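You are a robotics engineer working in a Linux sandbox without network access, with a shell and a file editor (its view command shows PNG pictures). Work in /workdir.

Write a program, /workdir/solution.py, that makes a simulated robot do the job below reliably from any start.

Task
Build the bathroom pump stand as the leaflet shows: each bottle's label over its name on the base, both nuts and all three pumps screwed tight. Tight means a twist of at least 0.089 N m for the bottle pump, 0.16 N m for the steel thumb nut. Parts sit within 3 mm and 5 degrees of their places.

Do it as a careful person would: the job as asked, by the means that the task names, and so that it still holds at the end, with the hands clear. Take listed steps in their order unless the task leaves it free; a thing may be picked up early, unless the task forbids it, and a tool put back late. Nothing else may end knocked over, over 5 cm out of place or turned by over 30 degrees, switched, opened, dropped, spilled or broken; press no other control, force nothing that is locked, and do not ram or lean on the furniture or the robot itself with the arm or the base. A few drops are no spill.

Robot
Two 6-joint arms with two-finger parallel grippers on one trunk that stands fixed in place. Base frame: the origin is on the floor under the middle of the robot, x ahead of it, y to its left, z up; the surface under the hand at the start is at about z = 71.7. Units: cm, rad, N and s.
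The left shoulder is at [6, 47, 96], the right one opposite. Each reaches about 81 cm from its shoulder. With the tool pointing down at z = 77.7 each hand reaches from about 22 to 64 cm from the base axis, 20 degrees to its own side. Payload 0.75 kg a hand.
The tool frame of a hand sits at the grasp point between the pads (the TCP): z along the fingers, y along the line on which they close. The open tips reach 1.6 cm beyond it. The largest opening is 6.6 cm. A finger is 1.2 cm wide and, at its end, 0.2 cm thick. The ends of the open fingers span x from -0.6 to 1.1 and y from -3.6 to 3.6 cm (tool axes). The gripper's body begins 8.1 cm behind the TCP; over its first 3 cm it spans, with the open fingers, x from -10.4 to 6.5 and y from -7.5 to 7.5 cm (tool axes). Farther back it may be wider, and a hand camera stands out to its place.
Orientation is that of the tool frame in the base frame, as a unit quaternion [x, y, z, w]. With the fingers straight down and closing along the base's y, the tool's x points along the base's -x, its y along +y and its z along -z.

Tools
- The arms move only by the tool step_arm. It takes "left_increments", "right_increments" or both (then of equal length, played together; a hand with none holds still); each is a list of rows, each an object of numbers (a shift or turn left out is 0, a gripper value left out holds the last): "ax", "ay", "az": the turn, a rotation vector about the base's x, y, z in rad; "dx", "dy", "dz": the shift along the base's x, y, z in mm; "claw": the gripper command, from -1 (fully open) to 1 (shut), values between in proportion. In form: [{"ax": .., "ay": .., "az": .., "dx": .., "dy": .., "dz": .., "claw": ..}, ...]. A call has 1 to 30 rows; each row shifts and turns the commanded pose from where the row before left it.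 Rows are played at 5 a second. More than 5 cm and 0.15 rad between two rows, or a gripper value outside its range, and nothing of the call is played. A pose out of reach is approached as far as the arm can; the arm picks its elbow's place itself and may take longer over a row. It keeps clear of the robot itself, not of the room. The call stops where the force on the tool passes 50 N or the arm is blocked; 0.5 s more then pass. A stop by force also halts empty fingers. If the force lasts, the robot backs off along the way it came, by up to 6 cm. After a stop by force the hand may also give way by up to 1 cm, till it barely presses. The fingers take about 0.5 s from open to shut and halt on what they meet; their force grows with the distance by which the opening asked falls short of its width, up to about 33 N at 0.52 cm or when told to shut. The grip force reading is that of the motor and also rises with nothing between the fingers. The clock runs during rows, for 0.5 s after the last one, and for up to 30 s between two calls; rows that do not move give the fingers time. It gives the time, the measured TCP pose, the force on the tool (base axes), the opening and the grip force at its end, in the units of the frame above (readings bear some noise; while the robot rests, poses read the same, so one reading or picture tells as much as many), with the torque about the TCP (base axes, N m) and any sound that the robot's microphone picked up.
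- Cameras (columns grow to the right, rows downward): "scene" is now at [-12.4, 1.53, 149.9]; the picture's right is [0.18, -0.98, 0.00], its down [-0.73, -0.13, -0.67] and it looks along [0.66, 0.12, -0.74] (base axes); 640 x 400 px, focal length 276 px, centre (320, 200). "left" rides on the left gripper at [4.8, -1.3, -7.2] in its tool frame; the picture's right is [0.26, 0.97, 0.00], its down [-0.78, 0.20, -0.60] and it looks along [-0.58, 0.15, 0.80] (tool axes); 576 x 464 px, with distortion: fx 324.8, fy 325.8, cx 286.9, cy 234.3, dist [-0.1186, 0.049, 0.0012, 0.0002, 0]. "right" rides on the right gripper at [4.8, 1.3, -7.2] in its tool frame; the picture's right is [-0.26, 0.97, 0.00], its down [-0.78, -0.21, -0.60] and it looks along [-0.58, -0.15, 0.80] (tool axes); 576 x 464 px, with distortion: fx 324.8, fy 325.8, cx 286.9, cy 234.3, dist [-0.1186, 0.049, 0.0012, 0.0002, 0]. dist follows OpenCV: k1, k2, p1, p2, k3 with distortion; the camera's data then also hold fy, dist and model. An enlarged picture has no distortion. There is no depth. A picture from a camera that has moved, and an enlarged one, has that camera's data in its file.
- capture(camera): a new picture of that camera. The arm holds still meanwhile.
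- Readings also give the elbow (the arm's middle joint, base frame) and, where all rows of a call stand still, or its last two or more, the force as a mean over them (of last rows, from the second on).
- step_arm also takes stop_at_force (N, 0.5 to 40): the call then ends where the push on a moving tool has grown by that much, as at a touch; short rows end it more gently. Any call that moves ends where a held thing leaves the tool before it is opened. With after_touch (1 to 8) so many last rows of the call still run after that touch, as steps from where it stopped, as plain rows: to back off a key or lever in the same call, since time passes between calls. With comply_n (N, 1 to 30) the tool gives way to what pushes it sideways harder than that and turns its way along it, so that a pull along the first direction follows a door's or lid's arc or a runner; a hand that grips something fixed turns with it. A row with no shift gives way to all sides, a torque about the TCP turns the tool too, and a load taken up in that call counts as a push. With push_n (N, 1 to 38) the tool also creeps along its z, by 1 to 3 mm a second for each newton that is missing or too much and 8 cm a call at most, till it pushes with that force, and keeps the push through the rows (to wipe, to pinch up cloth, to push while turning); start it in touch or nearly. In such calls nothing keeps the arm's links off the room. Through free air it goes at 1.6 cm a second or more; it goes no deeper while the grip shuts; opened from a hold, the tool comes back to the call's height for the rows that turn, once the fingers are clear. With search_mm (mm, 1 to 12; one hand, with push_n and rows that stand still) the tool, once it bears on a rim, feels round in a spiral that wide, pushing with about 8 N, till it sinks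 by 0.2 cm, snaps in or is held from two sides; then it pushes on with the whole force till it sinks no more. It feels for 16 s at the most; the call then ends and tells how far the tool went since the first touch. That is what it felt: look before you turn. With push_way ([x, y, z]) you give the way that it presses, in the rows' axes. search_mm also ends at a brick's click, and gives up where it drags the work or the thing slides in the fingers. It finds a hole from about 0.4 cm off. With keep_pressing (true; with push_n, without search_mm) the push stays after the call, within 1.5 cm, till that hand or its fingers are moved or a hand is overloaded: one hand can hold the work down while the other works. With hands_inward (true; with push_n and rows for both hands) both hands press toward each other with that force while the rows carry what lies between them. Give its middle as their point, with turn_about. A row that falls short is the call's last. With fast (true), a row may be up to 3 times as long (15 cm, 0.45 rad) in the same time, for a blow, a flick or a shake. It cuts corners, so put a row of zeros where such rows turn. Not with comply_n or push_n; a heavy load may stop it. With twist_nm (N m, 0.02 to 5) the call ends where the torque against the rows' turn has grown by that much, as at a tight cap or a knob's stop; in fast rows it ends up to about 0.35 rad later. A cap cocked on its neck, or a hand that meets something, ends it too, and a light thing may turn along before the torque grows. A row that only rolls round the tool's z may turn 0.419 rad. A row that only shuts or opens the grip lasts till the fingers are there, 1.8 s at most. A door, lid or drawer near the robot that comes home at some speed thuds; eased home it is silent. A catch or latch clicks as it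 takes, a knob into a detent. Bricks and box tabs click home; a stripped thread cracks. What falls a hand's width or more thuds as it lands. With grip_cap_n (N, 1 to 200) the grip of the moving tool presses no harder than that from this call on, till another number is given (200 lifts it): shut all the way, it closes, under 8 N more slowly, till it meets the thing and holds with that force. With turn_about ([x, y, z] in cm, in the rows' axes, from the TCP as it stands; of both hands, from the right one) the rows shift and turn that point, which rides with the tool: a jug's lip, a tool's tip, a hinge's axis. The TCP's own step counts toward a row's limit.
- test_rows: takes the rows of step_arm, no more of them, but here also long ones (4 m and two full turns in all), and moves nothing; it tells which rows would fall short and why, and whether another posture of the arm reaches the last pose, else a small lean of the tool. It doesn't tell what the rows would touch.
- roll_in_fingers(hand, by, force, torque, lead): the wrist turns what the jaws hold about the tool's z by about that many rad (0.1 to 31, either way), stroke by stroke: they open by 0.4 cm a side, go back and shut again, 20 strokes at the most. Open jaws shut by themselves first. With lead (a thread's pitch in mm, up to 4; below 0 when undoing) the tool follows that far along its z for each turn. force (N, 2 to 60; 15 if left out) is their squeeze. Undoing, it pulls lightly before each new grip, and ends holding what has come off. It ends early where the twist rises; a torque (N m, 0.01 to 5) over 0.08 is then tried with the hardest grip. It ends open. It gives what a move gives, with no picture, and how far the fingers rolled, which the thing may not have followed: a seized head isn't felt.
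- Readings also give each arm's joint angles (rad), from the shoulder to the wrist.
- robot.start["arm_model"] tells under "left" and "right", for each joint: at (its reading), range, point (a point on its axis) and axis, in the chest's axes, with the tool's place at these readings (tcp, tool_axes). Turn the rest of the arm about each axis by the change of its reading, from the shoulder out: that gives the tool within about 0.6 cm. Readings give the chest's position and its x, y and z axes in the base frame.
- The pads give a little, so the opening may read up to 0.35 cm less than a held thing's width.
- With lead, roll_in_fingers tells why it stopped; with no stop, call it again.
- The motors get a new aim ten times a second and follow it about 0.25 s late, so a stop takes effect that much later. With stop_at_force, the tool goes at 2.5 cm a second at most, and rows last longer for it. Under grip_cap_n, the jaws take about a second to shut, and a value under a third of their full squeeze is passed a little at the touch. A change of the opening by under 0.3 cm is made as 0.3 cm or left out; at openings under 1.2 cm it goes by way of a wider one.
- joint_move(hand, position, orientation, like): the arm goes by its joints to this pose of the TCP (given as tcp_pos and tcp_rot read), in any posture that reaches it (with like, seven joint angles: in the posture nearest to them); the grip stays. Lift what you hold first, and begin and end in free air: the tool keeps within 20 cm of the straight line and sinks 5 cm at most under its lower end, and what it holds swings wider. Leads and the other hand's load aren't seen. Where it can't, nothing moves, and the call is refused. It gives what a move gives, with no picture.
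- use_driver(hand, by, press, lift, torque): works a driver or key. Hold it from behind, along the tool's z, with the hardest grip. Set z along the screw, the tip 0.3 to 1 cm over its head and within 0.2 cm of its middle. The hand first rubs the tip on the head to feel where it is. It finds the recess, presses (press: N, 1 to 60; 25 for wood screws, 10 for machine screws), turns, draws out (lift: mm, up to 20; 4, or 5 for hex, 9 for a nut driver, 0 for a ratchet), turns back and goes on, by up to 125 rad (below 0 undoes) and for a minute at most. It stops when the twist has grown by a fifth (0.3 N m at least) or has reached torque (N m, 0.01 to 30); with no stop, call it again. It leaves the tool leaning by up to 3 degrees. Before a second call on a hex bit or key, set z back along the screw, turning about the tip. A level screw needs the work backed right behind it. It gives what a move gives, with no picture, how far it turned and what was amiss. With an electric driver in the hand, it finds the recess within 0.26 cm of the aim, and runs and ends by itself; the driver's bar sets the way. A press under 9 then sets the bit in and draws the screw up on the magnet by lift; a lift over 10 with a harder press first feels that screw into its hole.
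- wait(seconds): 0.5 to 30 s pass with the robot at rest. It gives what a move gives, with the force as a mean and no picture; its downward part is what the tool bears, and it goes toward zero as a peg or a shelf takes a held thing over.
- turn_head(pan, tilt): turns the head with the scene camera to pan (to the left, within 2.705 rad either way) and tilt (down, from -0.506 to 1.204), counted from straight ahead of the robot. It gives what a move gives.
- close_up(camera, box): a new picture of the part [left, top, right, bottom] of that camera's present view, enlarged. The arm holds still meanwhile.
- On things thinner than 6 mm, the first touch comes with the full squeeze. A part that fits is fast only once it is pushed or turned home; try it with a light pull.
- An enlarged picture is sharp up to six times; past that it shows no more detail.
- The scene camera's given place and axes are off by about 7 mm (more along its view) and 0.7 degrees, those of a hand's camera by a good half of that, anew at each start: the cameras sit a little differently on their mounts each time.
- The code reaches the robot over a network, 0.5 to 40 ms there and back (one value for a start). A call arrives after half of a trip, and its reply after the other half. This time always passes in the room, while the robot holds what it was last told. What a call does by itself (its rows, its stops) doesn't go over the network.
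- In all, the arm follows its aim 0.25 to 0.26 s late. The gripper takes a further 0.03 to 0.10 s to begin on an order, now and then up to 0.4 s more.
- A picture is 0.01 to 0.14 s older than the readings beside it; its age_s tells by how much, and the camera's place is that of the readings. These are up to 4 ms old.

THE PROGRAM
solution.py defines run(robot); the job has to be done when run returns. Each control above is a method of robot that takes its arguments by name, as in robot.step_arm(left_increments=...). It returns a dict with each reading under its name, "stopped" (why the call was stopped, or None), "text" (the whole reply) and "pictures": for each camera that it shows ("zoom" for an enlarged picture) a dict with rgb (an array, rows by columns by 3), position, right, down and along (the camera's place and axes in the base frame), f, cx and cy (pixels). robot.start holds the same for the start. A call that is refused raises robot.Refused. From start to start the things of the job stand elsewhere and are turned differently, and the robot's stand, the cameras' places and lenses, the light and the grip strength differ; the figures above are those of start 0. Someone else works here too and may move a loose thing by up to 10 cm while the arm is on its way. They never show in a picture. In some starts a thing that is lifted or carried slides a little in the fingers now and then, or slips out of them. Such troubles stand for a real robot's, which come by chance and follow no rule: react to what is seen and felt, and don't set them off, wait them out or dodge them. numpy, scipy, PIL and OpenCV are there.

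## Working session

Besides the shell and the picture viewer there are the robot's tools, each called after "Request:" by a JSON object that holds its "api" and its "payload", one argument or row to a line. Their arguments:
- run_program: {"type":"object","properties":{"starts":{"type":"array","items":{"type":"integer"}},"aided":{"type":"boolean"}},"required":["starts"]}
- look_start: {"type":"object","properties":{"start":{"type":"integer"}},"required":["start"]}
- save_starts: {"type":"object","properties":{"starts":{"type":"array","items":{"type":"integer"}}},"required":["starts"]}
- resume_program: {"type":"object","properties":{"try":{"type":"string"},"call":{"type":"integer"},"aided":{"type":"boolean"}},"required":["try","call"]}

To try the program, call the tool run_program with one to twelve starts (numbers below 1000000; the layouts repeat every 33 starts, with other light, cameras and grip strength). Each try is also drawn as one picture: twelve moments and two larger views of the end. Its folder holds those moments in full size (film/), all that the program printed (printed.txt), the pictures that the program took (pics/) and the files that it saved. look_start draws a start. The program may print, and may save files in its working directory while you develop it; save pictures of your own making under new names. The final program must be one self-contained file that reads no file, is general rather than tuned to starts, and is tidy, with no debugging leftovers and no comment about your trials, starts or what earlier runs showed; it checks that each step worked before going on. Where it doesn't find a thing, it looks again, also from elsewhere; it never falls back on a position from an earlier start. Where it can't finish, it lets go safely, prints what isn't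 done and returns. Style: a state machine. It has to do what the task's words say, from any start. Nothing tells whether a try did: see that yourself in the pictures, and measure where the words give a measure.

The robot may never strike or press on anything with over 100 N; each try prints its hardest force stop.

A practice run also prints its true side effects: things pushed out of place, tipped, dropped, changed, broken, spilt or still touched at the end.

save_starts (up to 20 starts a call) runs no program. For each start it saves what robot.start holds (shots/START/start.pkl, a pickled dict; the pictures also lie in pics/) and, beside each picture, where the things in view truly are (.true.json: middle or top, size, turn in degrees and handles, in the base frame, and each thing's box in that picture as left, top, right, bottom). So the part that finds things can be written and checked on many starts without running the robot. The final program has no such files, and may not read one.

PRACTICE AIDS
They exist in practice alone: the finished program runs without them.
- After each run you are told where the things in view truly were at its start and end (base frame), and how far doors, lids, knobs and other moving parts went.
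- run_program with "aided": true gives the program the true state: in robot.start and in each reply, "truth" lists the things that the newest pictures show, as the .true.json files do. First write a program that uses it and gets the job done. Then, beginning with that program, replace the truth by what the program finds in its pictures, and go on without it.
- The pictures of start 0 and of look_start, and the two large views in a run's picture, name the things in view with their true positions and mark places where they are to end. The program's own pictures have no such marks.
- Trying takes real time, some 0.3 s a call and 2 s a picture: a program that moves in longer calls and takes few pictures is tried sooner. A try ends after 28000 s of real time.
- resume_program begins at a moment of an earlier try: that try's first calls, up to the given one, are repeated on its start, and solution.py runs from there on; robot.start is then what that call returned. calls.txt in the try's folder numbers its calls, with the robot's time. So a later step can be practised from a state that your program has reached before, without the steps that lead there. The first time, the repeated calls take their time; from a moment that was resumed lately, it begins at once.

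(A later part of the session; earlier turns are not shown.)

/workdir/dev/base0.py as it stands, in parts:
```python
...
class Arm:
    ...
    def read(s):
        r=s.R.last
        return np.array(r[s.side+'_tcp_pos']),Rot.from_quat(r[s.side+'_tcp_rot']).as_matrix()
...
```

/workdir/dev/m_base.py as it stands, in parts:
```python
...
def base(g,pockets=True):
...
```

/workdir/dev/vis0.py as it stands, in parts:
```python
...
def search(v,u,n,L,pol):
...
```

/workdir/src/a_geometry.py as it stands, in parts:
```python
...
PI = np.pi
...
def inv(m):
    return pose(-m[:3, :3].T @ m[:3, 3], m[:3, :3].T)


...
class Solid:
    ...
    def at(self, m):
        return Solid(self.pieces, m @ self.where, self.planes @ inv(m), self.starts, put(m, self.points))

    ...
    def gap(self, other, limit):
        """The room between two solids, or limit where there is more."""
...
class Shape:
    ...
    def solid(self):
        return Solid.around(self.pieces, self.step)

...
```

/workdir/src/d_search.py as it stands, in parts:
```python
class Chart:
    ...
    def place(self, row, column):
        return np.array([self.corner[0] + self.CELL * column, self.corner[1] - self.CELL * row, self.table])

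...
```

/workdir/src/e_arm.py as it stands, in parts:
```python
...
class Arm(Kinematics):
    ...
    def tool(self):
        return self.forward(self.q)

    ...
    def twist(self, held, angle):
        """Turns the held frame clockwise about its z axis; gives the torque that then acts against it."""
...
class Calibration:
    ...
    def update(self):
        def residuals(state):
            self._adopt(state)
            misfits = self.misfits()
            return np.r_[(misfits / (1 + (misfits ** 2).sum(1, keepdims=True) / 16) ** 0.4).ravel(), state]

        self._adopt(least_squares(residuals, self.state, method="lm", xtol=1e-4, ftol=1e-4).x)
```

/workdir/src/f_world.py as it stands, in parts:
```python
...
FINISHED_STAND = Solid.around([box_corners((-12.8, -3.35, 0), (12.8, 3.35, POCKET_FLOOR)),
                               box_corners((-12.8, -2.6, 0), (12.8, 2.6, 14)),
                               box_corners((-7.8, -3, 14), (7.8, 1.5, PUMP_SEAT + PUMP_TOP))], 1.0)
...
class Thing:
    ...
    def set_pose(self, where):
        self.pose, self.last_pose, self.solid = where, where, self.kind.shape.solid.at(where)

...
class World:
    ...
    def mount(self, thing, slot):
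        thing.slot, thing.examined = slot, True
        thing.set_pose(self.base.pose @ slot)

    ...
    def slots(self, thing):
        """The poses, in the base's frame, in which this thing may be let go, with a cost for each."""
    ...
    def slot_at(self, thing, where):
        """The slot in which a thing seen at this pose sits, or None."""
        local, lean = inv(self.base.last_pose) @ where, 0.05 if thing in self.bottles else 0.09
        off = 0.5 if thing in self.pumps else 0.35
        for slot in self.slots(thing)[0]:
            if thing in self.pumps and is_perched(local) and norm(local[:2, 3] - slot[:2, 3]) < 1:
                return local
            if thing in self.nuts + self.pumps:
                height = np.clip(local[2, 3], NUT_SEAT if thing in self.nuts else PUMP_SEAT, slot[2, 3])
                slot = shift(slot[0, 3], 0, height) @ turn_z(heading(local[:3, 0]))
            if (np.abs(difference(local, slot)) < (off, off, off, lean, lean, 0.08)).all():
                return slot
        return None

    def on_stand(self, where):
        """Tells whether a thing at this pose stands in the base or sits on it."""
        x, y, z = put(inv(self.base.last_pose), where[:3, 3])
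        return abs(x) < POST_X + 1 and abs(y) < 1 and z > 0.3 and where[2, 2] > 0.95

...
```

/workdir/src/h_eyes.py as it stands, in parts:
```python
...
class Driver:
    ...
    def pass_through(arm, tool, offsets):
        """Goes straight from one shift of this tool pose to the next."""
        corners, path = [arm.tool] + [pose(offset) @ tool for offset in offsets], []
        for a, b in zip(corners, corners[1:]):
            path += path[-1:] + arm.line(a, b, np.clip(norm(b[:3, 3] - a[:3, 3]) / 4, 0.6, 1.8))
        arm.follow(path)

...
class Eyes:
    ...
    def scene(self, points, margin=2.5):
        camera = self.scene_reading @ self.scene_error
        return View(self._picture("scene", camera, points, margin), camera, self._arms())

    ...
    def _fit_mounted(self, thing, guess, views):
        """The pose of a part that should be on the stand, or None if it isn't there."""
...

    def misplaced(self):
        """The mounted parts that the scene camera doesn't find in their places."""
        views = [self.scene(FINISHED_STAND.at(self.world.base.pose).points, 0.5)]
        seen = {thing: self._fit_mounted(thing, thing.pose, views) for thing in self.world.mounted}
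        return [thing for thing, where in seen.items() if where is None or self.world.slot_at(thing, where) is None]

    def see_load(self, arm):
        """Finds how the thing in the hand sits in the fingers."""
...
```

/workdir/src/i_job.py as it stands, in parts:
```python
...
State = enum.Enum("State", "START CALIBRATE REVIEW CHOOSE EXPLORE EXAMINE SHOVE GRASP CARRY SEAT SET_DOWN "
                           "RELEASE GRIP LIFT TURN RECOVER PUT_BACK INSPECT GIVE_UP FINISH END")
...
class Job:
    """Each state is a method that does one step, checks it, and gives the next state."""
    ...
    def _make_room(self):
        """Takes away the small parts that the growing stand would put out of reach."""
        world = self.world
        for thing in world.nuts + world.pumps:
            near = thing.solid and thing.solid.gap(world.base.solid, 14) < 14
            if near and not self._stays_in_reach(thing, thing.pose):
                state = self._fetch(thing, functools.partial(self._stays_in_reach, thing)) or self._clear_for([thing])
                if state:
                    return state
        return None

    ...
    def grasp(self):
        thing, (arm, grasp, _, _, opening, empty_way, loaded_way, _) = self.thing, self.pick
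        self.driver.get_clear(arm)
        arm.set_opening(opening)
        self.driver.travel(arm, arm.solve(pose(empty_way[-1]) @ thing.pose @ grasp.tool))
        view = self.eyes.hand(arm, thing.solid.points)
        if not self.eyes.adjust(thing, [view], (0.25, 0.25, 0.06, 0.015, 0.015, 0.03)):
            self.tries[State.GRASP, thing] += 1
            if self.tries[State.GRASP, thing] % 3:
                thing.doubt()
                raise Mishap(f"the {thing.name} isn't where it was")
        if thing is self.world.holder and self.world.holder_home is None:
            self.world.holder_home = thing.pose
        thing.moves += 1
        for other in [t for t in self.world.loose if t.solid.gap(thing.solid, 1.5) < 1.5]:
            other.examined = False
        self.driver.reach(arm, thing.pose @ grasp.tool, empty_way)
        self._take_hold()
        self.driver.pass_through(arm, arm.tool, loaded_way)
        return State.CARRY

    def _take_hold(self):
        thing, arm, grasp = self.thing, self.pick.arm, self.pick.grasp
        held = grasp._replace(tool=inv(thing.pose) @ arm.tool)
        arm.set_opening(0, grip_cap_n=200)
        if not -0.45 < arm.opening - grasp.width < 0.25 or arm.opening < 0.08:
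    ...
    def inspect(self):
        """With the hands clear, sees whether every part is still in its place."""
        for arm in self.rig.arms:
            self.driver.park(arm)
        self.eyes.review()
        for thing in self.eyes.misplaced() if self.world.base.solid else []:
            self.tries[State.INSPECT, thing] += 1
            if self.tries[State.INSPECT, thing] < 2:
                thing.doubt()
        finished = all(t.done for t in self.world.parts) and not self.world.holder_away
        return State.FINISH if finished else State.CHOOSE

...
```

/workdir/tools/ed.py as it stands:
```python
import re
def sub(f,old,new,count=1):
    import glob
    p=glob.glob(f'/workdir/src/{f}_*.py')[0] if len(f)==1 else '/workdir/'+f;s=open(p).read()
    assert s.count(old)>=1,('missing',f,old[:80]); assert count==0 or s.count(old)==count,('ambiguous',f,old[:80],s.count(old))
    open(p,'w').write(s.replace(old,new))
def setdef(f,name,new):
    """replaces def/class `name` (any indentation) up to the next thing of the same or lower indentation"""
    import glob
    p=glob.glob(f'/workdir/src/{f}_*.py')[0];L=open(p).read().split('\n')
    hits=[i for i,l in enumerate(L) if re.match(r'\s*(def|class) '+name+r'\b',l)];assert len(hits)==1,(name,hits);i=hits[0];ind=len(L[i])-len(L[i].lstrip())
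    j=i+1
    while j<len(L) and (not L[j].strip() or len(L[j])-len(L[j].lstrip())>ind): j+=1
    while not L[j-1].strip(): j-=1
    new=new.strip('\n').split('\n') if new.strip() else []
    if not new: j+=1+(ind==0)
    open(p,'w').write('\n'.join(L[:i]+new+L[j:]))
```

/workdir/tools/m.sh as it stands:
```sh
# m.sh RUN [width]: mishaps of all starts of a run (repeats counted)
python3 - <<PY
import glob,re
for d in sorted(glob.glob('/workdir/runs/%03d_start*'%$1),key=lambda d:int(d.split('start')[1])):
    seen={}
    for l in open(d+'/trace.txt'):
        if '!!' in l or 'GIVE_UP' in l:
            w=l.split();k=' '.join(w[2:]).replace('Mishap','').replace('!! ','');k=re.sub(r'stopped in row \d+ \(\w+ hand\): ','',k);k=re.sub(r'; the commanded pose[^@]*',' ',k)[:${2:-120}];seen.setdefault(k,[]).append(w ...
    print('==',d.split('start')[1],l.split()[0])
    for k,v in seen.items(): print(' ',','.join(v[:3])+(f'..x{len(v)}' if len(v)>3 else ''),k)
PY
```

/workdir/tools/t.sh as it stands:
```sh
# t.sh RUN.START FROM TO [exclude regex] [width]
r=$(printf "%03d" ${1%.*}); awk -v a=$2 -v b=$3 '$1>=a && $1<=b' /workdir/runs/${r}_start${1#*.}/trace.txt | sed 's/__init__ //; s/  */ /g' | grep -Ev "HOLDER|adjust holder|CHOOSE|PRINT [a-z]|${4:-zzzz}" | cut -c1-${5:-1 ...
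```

```bash
cd /workdir && cat > /tmp/e.py <<'E'
exec(open('/workdir/tools/ed.py').read())
sub('tools/m.sh',"print('==',d.split('start')[1],l.split()[0])","print('==',d.split('start')[1],l.split()[:1])")
setdef('h','misplaced','''
    def misplaced(self):
        """The mounted nuts and pumps that the scene camera doesn't find in their places; they lock all else in."""
        world, views = self.world, [self.scene(FINISHED_STAND.at(self.world.base.pose).points, 0.5)]
        seen = {t: self._fit_mounted(t, t.pose, views) for t in world.nuts + world.pumps if t in world.mounted}
        return [thing for thing, where in seen.items() if where is None or world.slot_at(thing, where) is None]
''')
sub('f','thing.set_pose(self.base.pose @ slot)','thing.set_pose(self.base.last_pose @ slot)')
sub('f','''        """The slot in which a thing seen at this pose sits, or None."""
        local, lean = inv(self.base.last_pose) @ where, 0.05 if thing in self.bottles else 0.09
        off = 0.5 if thing in self.pumps else 0.35
        for slot in self.slots(thing)[0]:
''','''        """The slot in which a thing seen at this pose sits, or None. Once it is screwed on, a rough match does."""
        local, lean = inv(self.base.last_pose) @ where, 0.05 if thing in self.bottles else 0.09
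        off = 0.5 if thing in self.pumps else 0.35
        if thing.twisted > 2 * PI:
            off, lean = 0.8, 0.15
        for slot in self.slots(thing)[0]:
''')
sub('i','''            near = thing.solid and thing.solid.gap(world.base.solid, 14) < 14
''','''            near = thing in world.loose and thing.solid.gap(world.base.solid, 14) < 14
''')
sub('i','''        self._take_hold()
        self.driver.pass_through(arm, arm.tool, loaded_way)
        return State.CARRY
''','''        self._take_hold()
        height = arm.tool[2, 3] + loaded_way[-1][2]
        self.driver.pass_through(arm, arm.tool, loaded_way)
        stuck = self.world.on_stand(thing.pose) and arm.tool[2, 3] < height - 1.2
        if stuck:
            self.place = self.pick._replace(where=thing.pose)
        return State.SET_DOWN if stuck else State.CARRY
''')
E
python3 /tmp/e.py; grep -n "slot_at\|\.twisted" src/*.py
```

```text
src/f_world.py:76:        self.last_pose, self.unexplored, self.warmth, self.moves, self.twisted = None, 1.0, 0.0, 0, 0.0
src/f_world.py:200:    def slot_at(self, thing, where):
src/f_world.py:204:        if thing.twisted > 2 * PI:
src/h_eyes.py:301:                if seen is None and thing.twisted > 2 * PI:
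src/h_eyes.py:529:        return [thing for thing, where in seen.items() if where is None or world.slot_at(thing, where) is None]
src/i_job.py:213:        slot = world.slot_at(thing, thing.pose) if thing in world.parts else None
src/i_job.py:378:        arm.load, thing.twisted = None, 0.0
src/i_job.py:389:        slot = None if seen is None else self.world.slot_at(self.thing, seen)
src/i_job.py:401:        free = self.tries[State.LIFT, thing] < LIFTS and not thing.twisted
src/i_job.py:425:        if not turns and (arm.idle_torque is None or not thing.twisted):
src/i_job.py:463:        arm.set_opening(0, grip_cap_n=200 if thing.twisted > 1.6 * thread.run else thread.force)
src/i_job.py:467:        depth = (0.2 if thing.twisted < thread.run / 2 else 0.05) + thread.pitch * forth / (2 * PI)
src/i_job.py:474:        goes_on = thing in self.world.nuts and not stopped and thing.twisted < 1.4 * thread.run
src/i_job.py:484:        thing.tight = thing.tight and thing.slot[2, 3] - thread.seat < (0.45 if thing.twisted > thread.run else 0.3)
src/i_job.py:485:        if thing.twisted > 3 * thread.run and not thing.tight:
src/i_job.py:494:            if thing.twisted > thread.run + 1 and not bearing:
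src/i_job.py:497:            step = min(room - angle, 0.07 if twists[-1] > 0.08 else np.clip(thread.run - thing.twisted, 0.2, 1.2))
src/i_job.py:499:            angle, thing.twisted = angle + step, thing.twisted + step
```

```bash
cd /workdir && sh tools/m.sh 58; grep -l "its thread" runs/0[45]*_start*/trace.txt | wc -l; for f in $(grep -l "its thread" runs/04[3-9]_start*/trace.txt runs/05*_start*/trace.txt); do echo $f; grep -B1 -A14 "!!.*its thread" $f | grep -E "fit_mounted |!!|GRASP|GRIP|examine" | grep -v "fit<" | cut -c1-130 | head -6; done; grep -h "^ *[0-9]* [0-9]* INSPECT" runs/05[2-8]_start*/trace.txt | wc -l; ls -d runs/05[2-8]_start* | wc -l
```

```text
== 409 []
  1179 CARRY nut0 ('the force on the tool passed its limit at 78 N (the readings are from after the stop) @ play<follow<glide<_
  1194 EXAMINE nut0 ValueError('matmul: Input operand 0 does not have enough dimensions (has 0, gufunc core with signature (n?,
  1194 CRASH Traceback (most recent call last):
== 410 ['1217']
  1059 LIFT pump0 ("the stand isn't where it was") @ see_stand<lift
== 411 ['1137']
== 413 ['1253']
== 414 ['1205']
  280 GRASP nut0 ("the nut isn't where it was") @ grasp
== 417 ['1266']
  885,924 RELEASE pump0 ('the arm has no straight way to its aim') @ line<pass_through<release
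  985 GRIP pump0 ("the fingers don't get to their place") @ reach<grip
== 418 ['1248']
  1113 SEAT pump1 ("the pump doesn't go in") @ seat
== 421 ['1165']
  595 GRASP pump0 ("the fingers didn't close on the pump") @ _take_hold<grasp
== 423 ['1288']
  295 GRASP nut0 ("the fingers didn't close on the nut") @ _take_hold<grasp
  754 GRIP pump0 ("the fingers don't get to their place") @ reach<grip
== 425 ['1138']
== 426 ['1113']
  742 CARRY pump2 ('the held thing left the tool @ play<follow<glide<_travel<travel<carry
== 427 ['1145']
  62 EXAMINE pump2 ("the pump isn't where it was thought") @ examine
4
runs/048_start60/trace.txt
1514   1558  fit_mounted pump2 None TRUE z13.6 y-134 t0 
1514   1558 !! TURN pump2 Mishap('the pump has left its thread') @ turn
runs/048_start93/trace.txt
1092   1113  fit_mounted pump1 None TRUE z13.0 y117 t0 
1092   1113 !! TURN pump1 Mishap('the pump has left its thread') @ turn
runs/049_start159/trace.txt
1051   1084  fit_mounted pump1 None TRUE z13.2 y-78 t0 
1051   1084 !! TURN pump1 Mishap('the pump has left its thread') @ turn
0
73
```

```bash
cd /workdir && for f in runs/05[2-8]_start*/trace.txt; do n=$(grep -c " INSPECT " $f); a=$(awk '/ INSPECT /{f=1} f&&/ (EXAMINE|GRIP|GRASP|EXPLORE) /{print $3,$4}' $f | head -3 | tr '\n' ' '); [ -n "$a" ] && echo $f $n $a; done; sh tools/t.sh 58.410 1045 1090 'fit<|find|steer' 150 | head -60
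```

```text
runs/052_start347/trace.txt 2 EXAMINE conditioner
runs/055_start377/trace.txt 2 EXAMINE body
runs/055_start381/trace.txt 2 EXAMINE shampoo
runs/058_start409/trace.txt 1 EXAMINE conditioner GRASP nut0 EXAMINE nut0
runs/058_start410/trace.txt 2 EXAMINE shampoo
runs/058_start425/trace.txt 2 EXAMINE conditioner
1045 1155 see_stand (29.22,9.60,72.65 y93.6 t0.0) ERR[-0.38 -0.2 -0.05] y94 t0 drift[-0.16 -0.03 -0.02] 0.04 
1045 1155 fit_mounted pump0 (6.29,0.22,13.69 y120.5 t2.0) TRUE z13.7 y122 t0 
1045 1155 GRIP pump0
1045 1155 stroke pump0 l w3.0 t0 o1.4 c0.0 slot6 [-2.9 2.8] for [ 2.07 -4.21] 
1049 1164 see_stand (29.35,9.67,72.67 y93.5 t0.0) ERR[-0.25 -0.13 -0.03] y94 t0 drift[0. 0. 0.] 0.00 
1049 1164 fit_mounted pump0 (6.29,0.13,13.77 y122.5 t1.2) TRUE z13.7 y122 t0 
1055 1172 LIFT pump0
1056 1173 set_opening left 0.0 -> 2.94 grip32.2 
1057 1174 press miss d[-0.24 0.42 -0.75|0.9 0.6 0.2] F[1.6, -3.0, -14.3] 
1057 1174 lower to 1.70 at 0.95 
1059 1174 !! LIFT pump0 Mishap("the stand isn't where it was") @ see_stand<lift
1059 1174 RECOVER pump0
1059 1174 RELEASE pump0
1064 1178 see_stand (29.13,10.53,72.67 y94.1 t0.0) ERR[-0.17 -0.17 -0.03] y94 t0 drift[0. 0. 0.] 0.00 
1064 1178 fit_mounted pump0 (6.26,0.12,13.78 y122.2 t1.2) TRUE z13.7 y123 t0 
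1064 1178 GRIP pump0
1064 1178 stroke pump0 l w3.0 t0 o1.4 c0.0 slot6 [-2.9 2.8] for [ 2.1 -4.18] 
1067 1181 see_stand (29.13,10.53,72.67 y94.1 t0.0) ERR[-0.17 -0.17 -0.03] y94 t0 drift[0. 0. 0.] 0.00 
1067 1181 fit_mounted pump0 (6.27,0.11,13.76 y122.3 t1.2) TRUE z13.7 y123 t0 
1071 1188 LIFT pump0
1072 1188 set_opening left 0.0 -> 2.94 grip32.2 
1073 1190 press miss d[-0.22 0.35 -0.89|1.1 0.6 -0.1] F[0.6, -3.0, -14.3] 
1073 1190 lower to 1.70 at 0.81 
1074 1191 twist -0.12 torque -0.08 z87.24 
1075 1192 press miss d[-0.15 0.28 -0.60|1.0 0.4 -0.5] F[0.5, -1.1, -5.0] 
1075 1192 lower to 1.70 at 1.10 
1077 1192 see_stand (28.86,11.33,72.67 y94.5 t0.0) ERR[-0.24 -0.17 -0.03] y95 t0 drift[0. 0. 0.] 0.00 
1078 1194 twist 2.22 torque 0.10 z87.87 
1078 1194 SEAT pump0
1080 1194 see_stand (28.91,11.18,72.67 y94.5 t0.0) ERR[-0.19 -0.32 -0.03] y95 t0 drift[ 0.05 -0.14 0. ] 0.07 
1082 1194 see_load (28.52,17.07,88.01 y95.5 t3.5) ERR[-0.01 -0.09 0.18] y96 t3 open2.94 
1084 1194 see_stand (28.92,11.18,72.67 y94.6 t0.0) ERR[-0.18 -0.32 -0.03] y95 t0 drift[ 0.06 -0.15 0.01] 0.17 
1087 1199 press miss d[0.19 -0.25 0.96|-0.8 -0.8 -0.1] F[-1.6, 1.6, 20.4] 
1087 1199 lower to -0.30 at 0.66 
1088 1201 press miss d[0.12 -0.22 -0.02|-0.3 -0.2 -0.0] F[1.0, -0.4, -4.8] 
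1088 1201 lower to 1.80 at 1.78 
1090 1201 see_load (28.54,17.18,88.24 y95.8 t0.6) ERR[ 0.07 -0.32 0.25] y98 t3 open2.94 
```

```bash
cd /workdir && cat tools/sp.py; for r in 52 53 54 55 56 58; do python3 tools/sp.py $r 4.5; done 2>&1 | cut -c1-200 | head -70
```

```text
# spout history per pump: true (z,yaw) after each stroke
import sys,re,glob
for f in sorted(glob.glob('/workdir/runs/%03d_start*/trace.txt'%int(sys.argv[1]))):
    H={};cur=None
    for l in open(f):
        m=re.search(r'fit_mounted (pump\d) \(.*TRUE z(\S+) y(\S+) t(\S+)',l)
        if m and float(m[2])>12:
            x=f'{m[2]}/{m[3]}';h=H.setdefault(m[1],[])
            if not h or h[-1]!=x: h.append(x)
        m=re.search(r'(TURN|LIFT) (pump\d)',l)
        if m: cur=m[2];H.setdefault(cur,[]).extend(['L']*(m[1]=='LIFT'))
        m=re.search(r' screw (\S+) (\S+) total (\S+)',l)
        if m and cur: H[cur].append(f'[{m[3]}]')
    for k,h in H.items():
        last=[x for x in h if '/' in x][-1]
        if abs(float(last.split('/')[1]))>float(sys.argv[2]): print(f.split('/')[-2][9:],k,' '.join(h))
340 pump0 13.8/151 L 13.8/3 [3.6] 13.6/158 [6.8] 13.3/-25 [9.8] 13.2/164 [12.6] 13.0/6
344 pump1 13.7/-172 L 13.7/1 [5.0] 13.4/75 [10.3] 13.1/131 [12.9] 12.9/-16 12.9/-17
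347 pump0 13.7/-78 L 13.7/3 [3.9] 13.5/140 [7.1] 13.3/-43 [10.2] 13.1/139 [12.9] 12.9/-14 12.9/-13
348 pump2 13.7/-90 L 13.7/3 [4.9] 13.4/82 [8.1] 13.2/-102 [11.2] 13.0/81 [12.9] 12.9/-14
349 pump2 13.7/135 L 13.7/2 [3.4] 13.5/167 [6.5] 13.3/-10 [9.7] 13.1/167 [12.5] 12.9/7
337 pump0 13.7/73 L 13.7/3 [4.0] 13.5/133 [7.2] 13.3/-51 [10.3] 13.1/131 [12.9] 12.9/-13
357 pump0 14.2/106 L 13.7/1 [5.4] 13.4/52 [8.6] 13.2/-131 [11.7] 13.0/52 [13.0] 12.9/-16 12.9/-17
377 pump2 13.7/-135 L 13.7/2 [4.8] 13.4/89 [10.1] 13.1/145 [12.9] 12.9/-14
385 pump0 13.7/70 L 13.7/2 [3.8] 13.5/145 [7.0] 13.3/-38 [10.1] 13.1/144 [13.0] 12.9/-15
391 pump2 13.7/-16 L 13.7/1 [3.5] 13.5/161 [6.7] 13.3/-22 [9.8] 13.1/160 [12.9] 12.9/-17
394 pump2 13.7/-164 L 13.7/1 [5.2] 13.4/64 [8.3] 13.2/-114 [11.5] 13.0/63 [12.9] 12.9/-14 12.9/-15
410 pump2 13.7/-176 L 13.7/2 [5.0] 13.4/77 [10.3] 13.1/134 [13.0] 12.9/-15 12.9/-14
413 pump0 13.7/-89 L 13.7/2 [3.9] 13.5/140 [7.1] 13.3/-43 [10.2] 13.1/140 [13.0] 12.9/-16
417 pump1 13.7/105 L 13.7/3 [3.9] 13.5/141 [7.1] 13.3/-43 [10.2] 13.1/140 [13.0] 12.9/-14
418 pump2 13.7/-180 L 13.7/8 L 13.7/3 [5.0] 13.4/77 [10.2] 13.1/140 [12.9] 12.9/-13
423 pump2 14.2/56 L 13.7/3 [4.0] 13.5/134 [7.2] 13.3/-50 [10.3] 13.1/132 [13.0] 12.9/-14
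427 pump2 13.7/-75 L 13.7/-2 [5.2] 13.4/60 [8.3] 13.2/-117 [11.5] 13.0/59 [12.9] 12.9/-16
```

```bash
cd /workdir && sed -n 1,66p dev/trace.py | cut -c1-260; cat dev/q_1.py
```

```text
import pickle as _pk, time as _time, traceback as _tb, sys as _sys, io as _io, zlib as _zl, base64 as _b64, types as _ty
np.set_printoptions(precision=2, suppress=True, linewidth=220)
_G = globals(); _OUT = []; _REC = [None]; _ECHO = [False]
def _log(*a):
    r = _REC[0]; s = f'{r.n:4d} {r.clock:6.0f} ' if r else ''
    s += ' '.join(str(x) for x in a); _OUT.append(s)
    if _ECHO[0] and "fit<new>" not in s: print(s)
def _strip(r):
    r = dict(r); r['pictures'] = {k: {a: b for a, b in p.items() if a != 'rgb'} for k, p in r.get('pictures', {}).items()}; return r
class _Rec:
    def __init__(s, robot, n=0):
        s.r = robot; s.log = []; s.Refused = robot.Refused; s.start = robot.start; s.n = n; s.clock = robot.start.get('clock', 0); s.truth = []
    def __getattr__(s, name):
        if name.startswith('_'): raise AttributeError(name)
        def f(**kw):
            try: r = getattr(s.r, name)(**kw)
            except s.Refused as e:
                s.log.append((s.n, name, kw, str(e))); raise
            s.n += 1; s.clock = r.get('clock', s.clock); s.log.append((s.n, name, kw, _strip(r)))
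            if r.get('pictures') and 'truth' in r: s.truth = r['truth']
            return r
        return f
def _anything(where): return True
class _P(_pk.Pickler):
    def persistent_id(s, o):
        if isinstance(o, _Rec): return ('r', '')
        if isinstance(o, Kind): return ('k', o.name)
        if isinstance(o, State): return ('s', o.name)
        if isinstance(o, View): return ('v', (o.camera.tolist(),))
        if isinstance(o, (type, Shape)) and id(o) in s.names: return ('g', s.names[id(o)])
        if isinstance(o, functools.partial) or isinstance(o, _ty.FunctionType) and o.__globals__ is _G: return ('g', '_anything')
        if isinstance(o, np.ndarray) and o.ndim == 3 and o.size > 400000: return ('z', o.shape)
class _U(_pk.Unpickler):
    def persistent_load(s, k):
        a, b = k
        if a == 'v': return View(dict(rgb=np.zeros((4, 4, 3)), f=1, cx=0, cy=0), np.array(b[0]))
        return s.robot if a == 'r' else KINDS[b] if a == 'k' else State[b] if a == 's' else np.zeros(b, np.uint8) if a == 'z' else _G[b]
def _dump(job):
    f = _io.BytesIO(); p = _P(f); p.names = {id(v): k for k, v in _G.items() if isinstance(v, Shape) or isinstance(v, type) and v.__module__ in (_G['__name__'], '__main__', 'builtins') and not hasattr(__import__('builtins'), k)}
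    p.dump(job); return _zl.compress(f.getvalue(), 1)
def _load(b, robot):
    u = _U(_io.BytesIO(_zl.decompress(b))); u.robot = robot; return u.load()
def _nm(t):
    if t is None: return '-'
    W = _JOB[0].world; L = W.nuts if t in W.nuts else W.pumps if t in W.pumps else None
    return t.name.split()[0] + (str(L.index(t)) if L else '')
def _ps(m):
    if m is None: return 'None'
    tilt = np.degrees(np.arccos(np.clip(m[2, 2], -1, 1)))
    return f'({m[0,3]:.2f},{m[1,3]:.2f},{m[2,3]:.2f} y{np.degrees(heading(m[:3, 0] if tilt < 45 else m[:3, 2])):.1f} t{tilt:.1f})'
def _ds(a, b):
    d = difference(a, b); return f'd[{d[0]:.2f} {d[1]:.2f} {d[2]:.2f}|' + ' '.join(f'{x:.1f}' for x in np.degrees(d[3:])) + ']'
def _vs(v):
    if v is None: return '-'
    z = (v.where @ v.grasp.tool)[:3, 2]
    return f"{v.arm.side[0]} w{v.grasp.width:.1f} t{np.degrees(np.arccos(np.clip(-z[2],-1,1))):.0f} o{v.opening-v.grasp.width:.1f} c{v.cost:.1f}" + (f' slot{v.slot[0,3]:.0f}' if v.slot is not None else f" @{v.where[0,3]:.0f},{v.where[1,3]:.0f}")
_TN = {'bottle': ('square', (0, 0, 6.7)), 'plate': ('collar plate', (0, 0, .25)), 'nut': ('steel thumb', (0, 0, .7)), 'pump': ('bottle pump', (0, -.72, -2.7)), 'holder': ('wooden pump', (0, 0, 5.35)), 'base': ('pump stand base', (0, 0, 6.9)), 'leaflet': ('pump
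def _err(t):
    if t is None or t.pose is None or not _REC[0]: return ''
    key, c = _TN[t.kind.name]; c = put(t.pose, c); L = [x for x in _REC[0].truth if x['name'].startswith(key)]
    if not L: return ''
    x = min(L, key=lambda x: norm(c - x['centre'])); return f"ERR{c - x['centre']} y{x['yaw']:.0f} t{x['tilt']}"
_JOB = [None]
def _hook(cls, name, after=None, before=None):
import pickle,numpy as np,sys
np.set_printoptions(precision=2,suppress=True,linewidth=200)
r=sys.argv[1];a,b=int(sys.argv[2]),int(sys.argv[3]);side=sys.argv[4];key=sys.argv[5]
d='/workdir/runs/%03d_start%s'%(int(r.split('.')[0]),r.split('.')[1])
S,L=pickle.load(open(d+'/log.pkl','rb'))
for n,name,kw,R in L:
    if a<=n<=b and not isinstance(R,str):
        s=''
        if R['pictures'] and 'truth' in R:
            for t in R['truth']:
                if t['name'].startswith(key) or t['name'].startswith('pump stand b'): s+=f" {t['name'][:12]}{np.array(t['centre'])} y{t['yaw']} t{t['tilt']}"
        print(n,name,R.get(side+'_tcp_pos'),R.get(side+'_wrist_force'),R.get(side+'_gripper_width'),s)
        if 'search_mm' in kw: print(R['text'][-500:])
```

```bash
cd /workdir && for r in 50 51 52 53 54 55 56 58; do python3 tools/sp.py $r -1 | sed "s/^/$r./"; done > /tmp/sp.txt 2>/dev/null; python3 - <<'E'
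import re,collections
C=collections.Counter();D=collections.Counter();E=collections.defaultdict(list)
for l in open('/tmp/sp.txt'):
    w=l.split()[2:]
    k=[i for i,x in enumerate(w) if x.startswith('[')]
    if not k: continue
    pre=[x for x in w[:k[0]] if '/' in x]
    if not pre: continue
    a=float(pre[-1].split('/')[1]);b=float([x for x in w if '/' in x][-1].split('/')[1])
    d=(b-a+180)%360-180;C[d]+=1;D[b]+=1
    E['L' in w].append(d)
print(sorted(C.items()));print(sorted(D.items()));print(E[False])
E
sh tools/t.sh 58.413 0 2000 'fit<|find|see_' 150 | awk '/TURN pump/{c=4} c>0{print; c--}' | awk '/TURN/{n[$4]++; s=(n[$4]==1)} s'
```

```text
[(-18.0, 4), (-17.0, 5), (-16.0, 6), (-14.0, 1), (-5.0, 1), (-4.0, 4), (-3.0, 8), (-2.0, 74), (-1.0, 130), (0.0, 28), (1.0, 5), (2.0, 2), (3.0, 1), (5.0, 1)]
[(-17.0, 3), (-16.0, 2), (-15.0, 3), (-14.0, 5), (-13.0, 3), (-4.0, 1), (-3.0, 2), (-2.0, 12), (-1.0, 35), (0.0, 87), (1.0, 77), (2.0, 30), (3.0, 6), (4.0, 1), (6.0, 1), (7.0, 1), (103.0, 1)]
[-1.0, -1.0, -1.0, -2.0, -1.0, -1.0, -1.0, -2.0, -2.0, -2.0, -1.0, -2.0, -1.0, -1.0, -2.0, -2.0, -1.0, -1.0, -1.0, 0.0, -1.0, -1.0, -1.0, -1.0, 0.0, -2.0, -2.0, -1.0, 0.0, -1.0, -2.0, -1.0, 0.0, -2.0, -2.0, -1.0]
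 735 813 TURN pump0
 736 814 set_opening left 0.0 -> 2.96 grip18.9 
 737 815 press miss d[-0.01 -0.12 0.41|-0.3 0.1 0.1] F[-2.0, 2.0, 3.7] 
 738 816 twist 1.20 torque 0.09 z85.20 
 902 977 TURN pump1
 903 978 set_opening left 0.0 -> 2.96 grip19.0 
 904 979 press miss d[0.02 -0.01 0.24|-0.0 -0.0 -0.1] F[0.2, -1.1, 6.0] 
 905 980 twist 0.80 torque 0.16 z85.01 
1144 1243 TURN pump2
1145 1245 set_opening left 0.0 -> 2.96 grip19.0 
1146 1246 press miss d[0.04 -0.07 0.43|-0.1 -0.1 -0.0] F[-6.9, 7.1, 4.2] 
1147 1247 twist 1.20 torque 0.11 z84.84 
```

```bash
cd /workdir && ls v | head -30; ls start0/pics; cat dev/stop.py; cat tools/build.py; cat tools/snap.py
```

```text
Ms.pkl
Ms2.pkl
a.png
b.png
c.png
d.png
e.png
f.png
o0
o9
000_left.json
000_left.png
000_right.json
000_right.png
000_scene.json
000_scene.png
def STOP(job,name,rec): return name=='REVIEW'
def PATCH(job):
    job.stand_at_grip=job.eyes.stand_seen; job.tries[State.TURN,job.thing]=1; job.thing.twisted=34.1
# usage: build.py [extra files...] [name=pickle ...] [-upto X]
import sys,glob,base64,zlib
src=sorted(glob.glob('/workdir/src/*.py'));args=sys.argv[1:]
if '-upto' in args:
    i=args.index('-upto');src=[f for f in src if f.split('/')[-1][0]<=args[i+1]];del args[i:i+2]
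out=''.join(open(f).read() for f in src)
for a in args:
    if '=' in a:
        n,f=a.split('=');out+=f'\n{n}={base64.b64encode(zlib.compress(open(f,"rb").read()))!r}\n'
    else: out+=open(a).read()
open('/workdir/solution.py','w').write(out);compile(out,'solution.py','exec');print(len(out.splitlines()),'lines')
# snap.py RUN.START CALL [STATE] -> dev/snap.pkl, prints the call to resume from
import sys,pickle
r,s=sys.argv[1].split('.');S=pickle.load(open('/workdir/runs/%03d_start%s/snaps.pkl'%(int(r),s),'rb'))
x=[x for x in S if x[0]<=int(sys.argv[2]) and (len(sys.argv)<4 or x[1]==sys.argv[3])][-1];pickle.dump(x,open('/workdir/dev/snap.pkl','wb'));print(x[0],x[1],len(x[2]))
```

```bash
cd /workdir && cat > dev/sp2.py <<'E'
import re,glob,pickle,numpy as np
rows=[]
for f in sorted(glob.glob('/workdir/runs/05[0-68]_start*/trace.txt')):
    H={};cur=None;state=None
    for l in open(f):
        w=l.split()
        if len(w)<4: continue
        if w[2].isupper() and w[2].isalpha(): state,cur=w[2],w[3];h=H.setdefault(cur,dict(run=f.split('/')[-2],name=cur,lifts=0))
        if not cur or not cur.startswith('pump'): continue
        if w[2]=='LIFT': h['lifts']+=1;h['top']=0
        m=re.search(r'fit_mounted (pump\d) \((\S+),(\S+),(\S+) .*TRUE z(\S+) y(\S+) t(\S+)',l)
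        if m and m[1]==cur and state!='INSPECT':
            if 'call' not in h: h.update(y0=float(m[6]),z0=float(m[5]),t0=float(m[7]))
            h['y1']=float(m[6])
        if 'call' not in h:
            if w[2]=='lower' and state in('LIFT','SEAT'): h['top']=max(h.get('top',0),float(w[6]));h['seat']=float(w[6])
            if w[2]=='twist' and state=='LIFT': h['ltw']=float(w[3])
            if w[2]=='stroke': h['stroke']=' '.join(w[4:7])
        if w[2]=='TURN' and 'call' not in h: h['call']=int(w[0])
        if state=='TURN' and 'step' not in h:
            if w[2]=='press': h['press']=[float(x) for x in re.findall(r'-?\d+\.\d+',l)]
            if w[2]=='twist': h['step']=float(w[3]);h['tq']=float(w[5])
    rows+=[h for h in H.values() if 'step' in h and 'y0' in h]
for h in rows: h['d']=(h['y1']-h['y0']+180)%360-180
late=[h for h in rows if h['d']<-10];ok=[h for h in rows if h['d']>=-10]
for h in late: print(h['run'],h['name'],h['call'],h['d'],'top',h.get('top'),'seat',h.get('seat'),'ltw',h.get('ltw'),h['stroke'],h['step'],h['z0'],h['t0'],h['press'])
for k in ('top','seat','ltw','step','z0','t0'):
    print(k,np.percentile([h[k] for h in ok if k in h and h['lifts']],[0,5,25,50,75,95,100]).round(2))
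print(np.percentile([h['press'] for h in ok],[5,25,50,75,95],axis=0).round(2))
pickle.dump(rows,open('/tmp/rows.pkl','wb'))
E
python3 dev/sp2.py
```

```text
051_start225 pump1 1026 -17.0 top 1.6 seat 0.16 ltw 1.54 r w3.0 t0 1.2 13.7 0.0 [0.03, 0.1, 0.51, 0.2, -0.1, 0.0, -6.9, -8.2, 6.2]
052_start344 pump1 887 -17.0 top 1.89 seat 0.14 ltw -3.03 r w3.0 t0 1.2 13.7 0.0 [0.06, 0.1, 0.49, 0.1, -0.1, -0.0, -7.4, -16.3, 2.6]
052_start347 pump0 701 -17.0 top 1.91 seat 0.15 ltw -1.39 l w3.0 t0 1.2 13.7 0.0 [0.01, -0.01, 0.45, -0.0, -0.0, 0.0, -2.6, 4.2, 7.4]
052_start348 pump2 1025 -17.0 top 1.57 seat 0.16 ltw -1.6 r w3.0 t0 1.2 13.7 0.0 [0.03, -0.0, 0.51, -0.1, -0.0, 0.0, -5.6, -10.6, 4.2]
054_start337 pump0 657 -16.0 top 1.83 seat 0.22 ltw 1.25 l w3.0 t0 1.2 13.7 0.0 [0.05, -0.13, 0.42, 0.2, 0.3, 0.1, -7.5, 8.3, 4.3]
054_start357 pump0 932 -17.0 top 1.84 seat 0.1 ltw 1.85 r w3.0 t0 1.2 13.7 0.0 [0.0, 0.03, 0.35, -0.0, 0.0, 0.0, -7.8, -8.7, 2.4]
055_start377 pump2 923 -16.0 top 1.62 seat 0.25 ltw -2.4 r w3.0 t0 1.2 13.7 0.0 [0.08, 0.13, 0.48, 0.2, -0.1, -0.0, -7.7, -16.0, 3.1]
056_start385 pump0 706 -17.0 top 1.46 seat 0.19 ltw 1.19 l w3.0 t0 1.2 13.7 0.0 [0.04, -0.04, 0.45, -0.1, -0.1, 0.0, -1.4, 2.4, 7.0]
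056_start391 pump2 1062 -18.0 top 1.58 seat 0.24 ltw -0.3 l w3.0 t0 1.2 13.7 0.0 [0.07, -0.04, 0.42, 0.0, -0.1, -0.0, -6.3, 5.7, 6.8]
056_start394 pump2 759 -15.0 top 1.32 seat 0.24 ltw -2.9 r w3.0 t0 1.2 13.7 0.0 [0.01, -0.01, 0.5, -0.0, -0.0, -0.0, -7.7, -8.2, 5.3]
058_start410 pump2 918 -17.0 top 2.16 seat 0.21 ltw 3.15 r w3.0 t0 1.2 13.7 0.0 [0.03, 0.06, 0.5, 0.1, -0.0, -0.0, -5.9, -13.2, 5.2]
058_start413 pump0 735 -18.0 top 1.66 seat 0.21 ltw -1.57 l w3.0 t0 1.2 13.7 0.0 [-0.01, -0.12, 0.41, -0.3, 0.1, 0.1, -2.0, 2.0, 3.7]
058_start417 pump1 738 -17.0 top 2.01 seat 0.27 ltw 1.8 l w3.0 t0 1.2 13.7 0.0 [0.11, -0.09, 0.43, -0.2, -0.2, 0.1, -9.7, 11.3, 4.8]
058_start418 pump2 951 -16.0 top 1.86 seat 0.27 ltw 0.1 r w3.0 t0 1.2 13.7 0.0 [0.09, 0.06, 0.53, 0.2, -0.2, 0.0, -3.2, -6.8, 5.6]
058_start423 pump2 1174 -17.0 top 1.94 seat 0.85 ltw 0.92 l w3.0 t0 1.2 13.7 0.0 [0.04, -0.06, 0.44, -0.2, -0.1, -0.0, -7.4, 9.3, 6.6]
058_start427 pump2 745 -14.0 top 1.26 seat 0.2 ltw -1.32 r w3.0 t0 1.2 13.7 0.0 [0.1, 0.05, 0.52, 0.1, -0.3, 0.0, -2.4, -5.6, 5.8]
top [1.11 1.43 1.61 1.7  1.81 2.02 2.36]
seat [0.01 0.13 0.18 0.23 0.26 0.36 1.73]
ltw [-3.   -2.12 -1.35  1.09  1.78  2.89  3.14]
step [0.7 1.2 1.2 1.2 1.2 1.2 1.2]
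z0 [13.7 13.7 13.7 13.7 13.7 13.8 13.8]
t0 [0. 0. 0. 0. 0. 0. 0.]
[[ 0.000e+00 -9.000e-02  3.700e-01 -2.000e-01 -2.000e-01 -1.000e-01
  -8.980e+00 -1.064e+01  3.360e+00]
 [ 1.000e-02 -4.000e-02  4.200e-01 -1.000e-01 -1.000e-01  0.000e+00
  -6.180e+00 -4.150e+00  5.320e+00]
 [ 3.000e-02 -1.000e-02  4.500e-01  0.000e+00  0.000e+00  0.000e+00
  -4.600e+00  4.300e+00  6.700e+00]
 [ 5.000e-02  1.000e-02  4.900e-01 -0.000e+00 -0.000e+00  0.000e+00
  -2.920e+00  6.800e+00  8.100e+00]
 [ 1.000e-01  9.000e-02  5.300e-01  2.000e-01  1.000e-01  1.000e-01
   9.000e-01  1.024e+01  1.057e+01]]
```

```bash
cd /workdir && cat > dev/stop2.py <<'E'

def STOP(job,name,rec): return name=='REVIEW'
E
sed -n 100,111p dev/trace.py | cut -c1-200; python3 tools/snap.py 58.413 735 TURN && python3 tools/build.py SNAP=dev/snap.pkl dev/stop2.py dev/trace.py
```

```text
_hook(Planner, 'route', lambda r, m, s, t, bearer=None, aside=None, bold=False, **k: f'{_nm(t)} {"held " * bool(bearer)}{"aside " * bool(aside)}{"bold " * bool(bold)}' + (f'{_vs(r[0])} -> {_vs(r[1])}'
_hook(Planner, 'blockers', lambda r, m, s, t, *a, **k: f'{_nm(t)}: {[_nm(x) for x in r]}')
_hook(Planner, 'stroke', lambda r, m, s, t, *a: f'{_nm(t)} ' + (f'{_vs(r[0])} {np.array(r[1])} for {np.array(a[1])}' if r else 'None'))
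_hook(Arm, 'steer', lambda r, m, s, held, target, *a, **k: f'{_REC[0].n - m} steps, miss {_ds(s.tool @ held, target)}', lambda *a, **k: _REC[0].n)
_hook(Arm, 'press', lambda r, m, s, held, target, *a, **k: f'miss {_ds(s.tool @ held, target)} F{s.rig.reply[s.side + "_wrist_force"]}')
_hook(Arm, 'set_opening', lambda r, m, s, w, **k: f'{s.side} {w:.1f} -> {s.opening} grip{s.rig.reply[s.side + "_grip_force"]}' if w == 0 else '')
_hook(Arm, 'twist', lambda r, m, s, held, angle, *a, **k: f'{angle:.2f} torque {r:.2f} z{(s.tool @ held)[2,3]:.2f}')
_hook(Job, '_feel_in', lambda r, m, s, *a: f'{r:.2f} ' + s.rig.reply['text'][:160].replace('\n', ' '))
_SNAPS = []; _STOP = _G.get('STOP', None)
class _Halt(BaseException): pass
def _state(name):
    old = getattr(Job, name.lower())
735 TURN 156640
3230 lines
```

Request:
{"api": "resume_program", "payload": {
  "try": "058_start413",
  "call": 735,
  "aided": true
}}

```text
start 413: the program ran to its end; ended at 891 s after 75 calls; force stops 0; side effects: none; picture: runs/059_start413/film.png
truly, at the start (base frame, cm): pump stand base middle [41.1, 8.7, 78.1], turned -79.0 degrees; square shampoo bottle middle [48.8, 28.4, 77.9], turned 119.0 degrees; square conditioner bottle middle [34.2, 33.6, 77.9], turned 29.0 degrees; square body wash bottle middle [48.3, 41.5, 77.9], turned 167.0 degrees; collar plate middle [54.4, 11.2, 73.0], turned -79.0 degrees; bottle pump middle [38.7, -12.7, 72.7], turned 1.0 degrees; bottle pump middle [58.4, -26.3, 73.5], turned -98.0 degrees; bottle pump middle [47.8, 3.7, 72.7], turned 163.0 degrees; steel thumb nut middle [27.9, 5.4, 71.9], turned -24.0 degrees; steel thumb nut middle [70.2, -29.8, 71.9], turned -113.0 degrees; wooden pump holder middle [51.5, -24.7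, 76.6], turned -74.0 degrees; wooden plate rest middle [54.4, 11.2, 72.0], turned -79.0 degrees; pump stand leaflet middle [69.2, 18.0, 84.5], turned -80.0 degrees
truly, at the end (base frame, cm): pump stand base middle [40.8, 8.6, 78.1], turned -80.0 degrees; square shampoo bottle middle [39.7, 14.7, 78.7], turned -80.0 degrees; square conditioner bottle middle [40.8, 8.6, 78.7], turned -81.0 degrees; square body wash bottle middle [41.9, 2.5, 78.7], turned -80.0 degrees; collar plate middle [40.9, 8.5, 83.5], turned 100.0 degrees; bottle pump middle [40.1, 8.7, 81.4], turned -96.0 degrees; bottle pump middle [58.4, -26.3, 73.5], turned -98.0 degrees; bottle pump middle [42.7, 51.8, 72.7], turned 120.0 degrees; steel thumb nut middle [38.8, 19.9, 84.4], turned -125.0 degrees; steel thumb nut middle [42.8, -2.7, 84.4], turned 145.0 degrees; wooden plate rest middle [54.4, 11.2, 72.0], turned -79.0 degrees; pump stand leaflet middle [69.2, 18.0, 84.5], turned -80.0 degrees; wooden pump holder middle [51.5, -24.7, 76.6], turned -74.0 degrees
calls 810 clock 891 cpu 8 mishaps 0 HALT
```

```bash
cd /workdir && cat > dev/stop3.py <<'E'

def STOP(job,name,rec): return name=='REVIEW'
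_old_screw=Job._screw
def _screw2(self,held,room):
    extra=0
    if not self.thing.twisted:
        for step in FIRST:
            self.place.arm.twist(held,step);extra+=step
            self.eyes.scene(self.thing.solid.points)
        self.thing.twisted+=extra
    a,s=_old_screw(self,held,room-extra)
    return a+extra,s
Job._screw=_screw2
E
echo "FIRST=[0.07,0.07]" > dev/first.py; python3 tools/build.py SNAP=dev/snap.pkl dev/first.py dev/stop3.py dev/trace.py
```

```text
3242 lines
```

Request:
{"api": "resume_program", "payload": {
  "try": "058_start413",
  "call": 735,
  "aided": true
}}

```text
start 413: the program ran to its end; ended at 892 s after 78 calls; force stops 0; side effects: none; picture: runs/060_start413/film.png
truly, at the start (base frame, cm): pump stand base middle [41.1, 8.7, 78.1], turned -79.0 degrees; square shampoo bottle middle [48.8, 28.4, 77.9], turned 119.0 degrees; square conditioner bottle middle [34.2, 33.6, 77.9], turned 29.0 degrees; square body wash bottle middle [48.3, 41.5, 77.9], turned 167.0 degrees; collar plate middle [54.4, 11.2, 73.0], turned -79.0 degrees; bottle pump middle [38.7, -12.7, 72.7], turned 1.0 degrees; bottle pump middle [58.4, -26.3, 73.5], turned -98.0 degrees; bottle pump middle [47.8, 3.7, 72.7], turned 163.0 degrees; steel thumb nut middle [27.9, 5.4, 71.9], turned -24.0 degrees; steel thumb nut middle [70.2, -29.8, 71.9], turned -113.0 degrees; wooden pump holder middle [51.5, -24.7, 76.6], turned -74.0 degrees; wooden plate rest middle [54.4, 11.2, 72.0], turned -79.0 degrees; pump stand leaflet middle [69.2, 18.0, 84.5], turned -80.0 degrees
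truly, at the end (base frame, cm): pump stand base middle [40.8, 8.6, 78.1], turned -80.0 degrees; square shampoo bottle middle [39.7, 14.7, 78.7], turned -80.0 degrees; square conditioner bottle middle [40.8, 8.6, 78.7], turned -81.0 degrees; square body wash bottle middle [41.9, 2.4, 78.7], turned -80.0 degrees; collar plate middle [40.8, 8.5, 83.5], turned 100.0 degrees; bottle pump middle [40.1, 8.6, 81.4], turned -94.0 degrees; bottle pump middle [58.4, -26.3, 73.5], turned -98.0 degrees; bottle pump middle [42.7, 51.8, 72.7], turned 120.0 degrees; steel thumb nut middle [38.8, 19.9, 84.4], turned -125.0 degrees; steel thumb nut middle [42.8, -2.8, 84.4], turned 145.0 degrees; wooden plate rest middle [54.4, 11.2, 72.0], turned -79.0 degrees; pump stand leaflet middle [69.2, 18.0, 84.5], turned -80.0 degrees; wooden pump holder middle [51.5, -24.7, 76.6], turned -74.0 degrees
calls 813 clock 892 cpu 8 mishaps 0 HALT
```

```bash
cd /workdir && echo "FIRST=[-0.1,-0.1,-0.1,0.1,0.1,0.1,0.1]" > dev/first.py; python3 tools/build.py SNAP=dev/snap.pkl dev/first.py dev/stop3.py dev/trace.py; sh tools/t.sh 58.413 700 737 'fit<|find|see_stand' 150
```

```text
3242 lines
 700 785 steer 1 steps, miss d[0.03 0.04 -0.11|0.1 0.1 -0.2] 
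 700 785 LIFT pump0
 701 786 set_opening left 0.0 -> 2.92 grip33.3 
 702 788 press miss d[-0.02 0.00 -0.04|-0.7 -0.6 0.1] F[5.9, -5.3, -3.8] 
 702 788 lower to 1.70 at 1.66 
 705 790 twist -1.57 torque -0.11 z86.64 
 705 790 SEAT pump0
 709 790 see_load (41.78,8.69,86.83 y-77.6 t1.0) ERR[ 0.41 -0.14 0.21] y-76 t2 open2.92 
 713 792 steer 2 steps, miss d[-0.01 -0.06 0.16|0.3 -0.5 -0.5] 
 714 794 press miss d[-0.08 -0.04 0.51|0.7 0.5 -0.4] F[-9.3, 8.9, 7.2] 
 714 794 lower to -0.30 at 0.21 
 714 794 RELEASE pump0
 719 798 fit_mounted pump0 (-0.03,-0.16,13.85 y2.0 t0.6) TRUE z13.7 y2 t0 
 719 798 GRIP pump0
 719 798 stroke pump0 l w3.0 t0 o1.4 c0.0 slot0 [-1.8 3.9] for [6.28] 
 722 800 fit_mounted pump0 (-0.06,-0.17,13.87 y2.2 t0.4) TRUE z13.7 y2 t0 
 723 802 twist 0.10 torque 0.14 z94.28 
 724 802 twist 0.10 torque 0.13 z94.28 
 725 803 twist 0.10 torque 0.11 z94.28 
 726 804 twist 0.10 torque 0.09 z94.29 
 727 804 twist -0.10 torque -0.09 z94.30 
 728 805 twist -0.10 torque -0.14 z94.27 
 729 806 twist -0.10 torque -0.10 z94.21 
 730 807 twist -0.10 torque -0.11 z94.20 
 731 809 steer 0 steps, miss d[-0.07 0.01 -0.08|-0.3 0.1 -0.1] 
 735 813 steer 3 steps, miss d[-0.03 0.03 0.07|0.4 0.0 -0.4] 
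 735 813 TURN pump0
 736 814 set_opening left 0.0 -> 2.96 grip18.9 
 737 815 press miss d[-0.01 -0.12 0.41|-0.3 0.1 0.1] F[-2.0, 2.0, 3.7] 
```

Request:
{"api": "resume_program", "payload": {
  "try": "058_start413",
  "call": 735,
  "aided": true
}}

```text
start 413: the program ran to its end; ended at 893 s after 86 calls; force stops 0; side effects: none; picture: runs/061_start413/film.png
truly, at the start (base frame, cm): pump stand base middle [41.1, 8.7, 78.1], turned -79.0 degrees; square shampoo bottle middle [48.8, 28.4, 77.9], turned 119.0 degrees; square conditioner bottle middle [34.2, 33.6, 77.9], turned 29.0 degrees; square body wash bottle middle [48.3, 41.5, 77.9], turned 167.0 degrees; collar plate middle [54.4, 11.2, 73.0], turned -79.0 degrees; bottle pump middle [38.7, -12.7, 72.7], turned 1.0 degrees; bottle pump middle [58.4, -26.3, 73.5], turned -98.0 degrees; bottle pump middle [47.8, 3.7, 72.7], turned 163.0 degrees; steel thumb nut middle [27.9, 5.4, 71.9], turned -24.0 degrees; steel thumb nut middle [70.2, -29.8, 71.9], turned -113.0 degrees; wooden pump holder middle [51.5, -24.7, 76.6], turned -74.0 degrees; wooden plate rest middle [54.4, 11.2, 72.0], turned -79.0 degrees; pump stand leaflet middle [69.2, 18.0, 84.5], turned -80.0 degrees
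truly, at the end (base frame, cm): pump stand base middle [41.1, 8.7, 78.1], turned -79.0 degrees; square shampoo bottle middle [39.8, 14.8, 78.7], turned -79.0 degrees; square conditioner bottle middle [41.1, 8.7, 78.7], turned -80.0 degrees; square body wash bottle middle [42.3, 2.6, 78.7], turned -78.0 degrees; collar plate middle [41.2, 8.6, 83.5], turned 101.0 degrees; bottle pump middle [40.4, 8.5, 81.4], turned -78.0 degrees; bottle pump middle [58.4, -26.3, 73.5], turned -98.0 degrees; bottle pump middle [42.7, 51.8, 72.7], turned 120.0 degrees; steel thumb nut middle [38.8, 20.0, 84.4], turned -124.0 degrees; steel thumb nut middle [43.4, -2.6, 84.4], turned 146.0 degrees; wooden plate rest middle [54.4, 11.2, 72.0], turned -79.0 degrees; pump stand leaflet middle [69.2, 18.0, 84.5], turned -80.0 degrees; wooden pump holder middle [51.5, -24.7, 76.6], turned -74.0 degrees
calls 821 clock 893 cpu 8 mishaps 0 HALT
```

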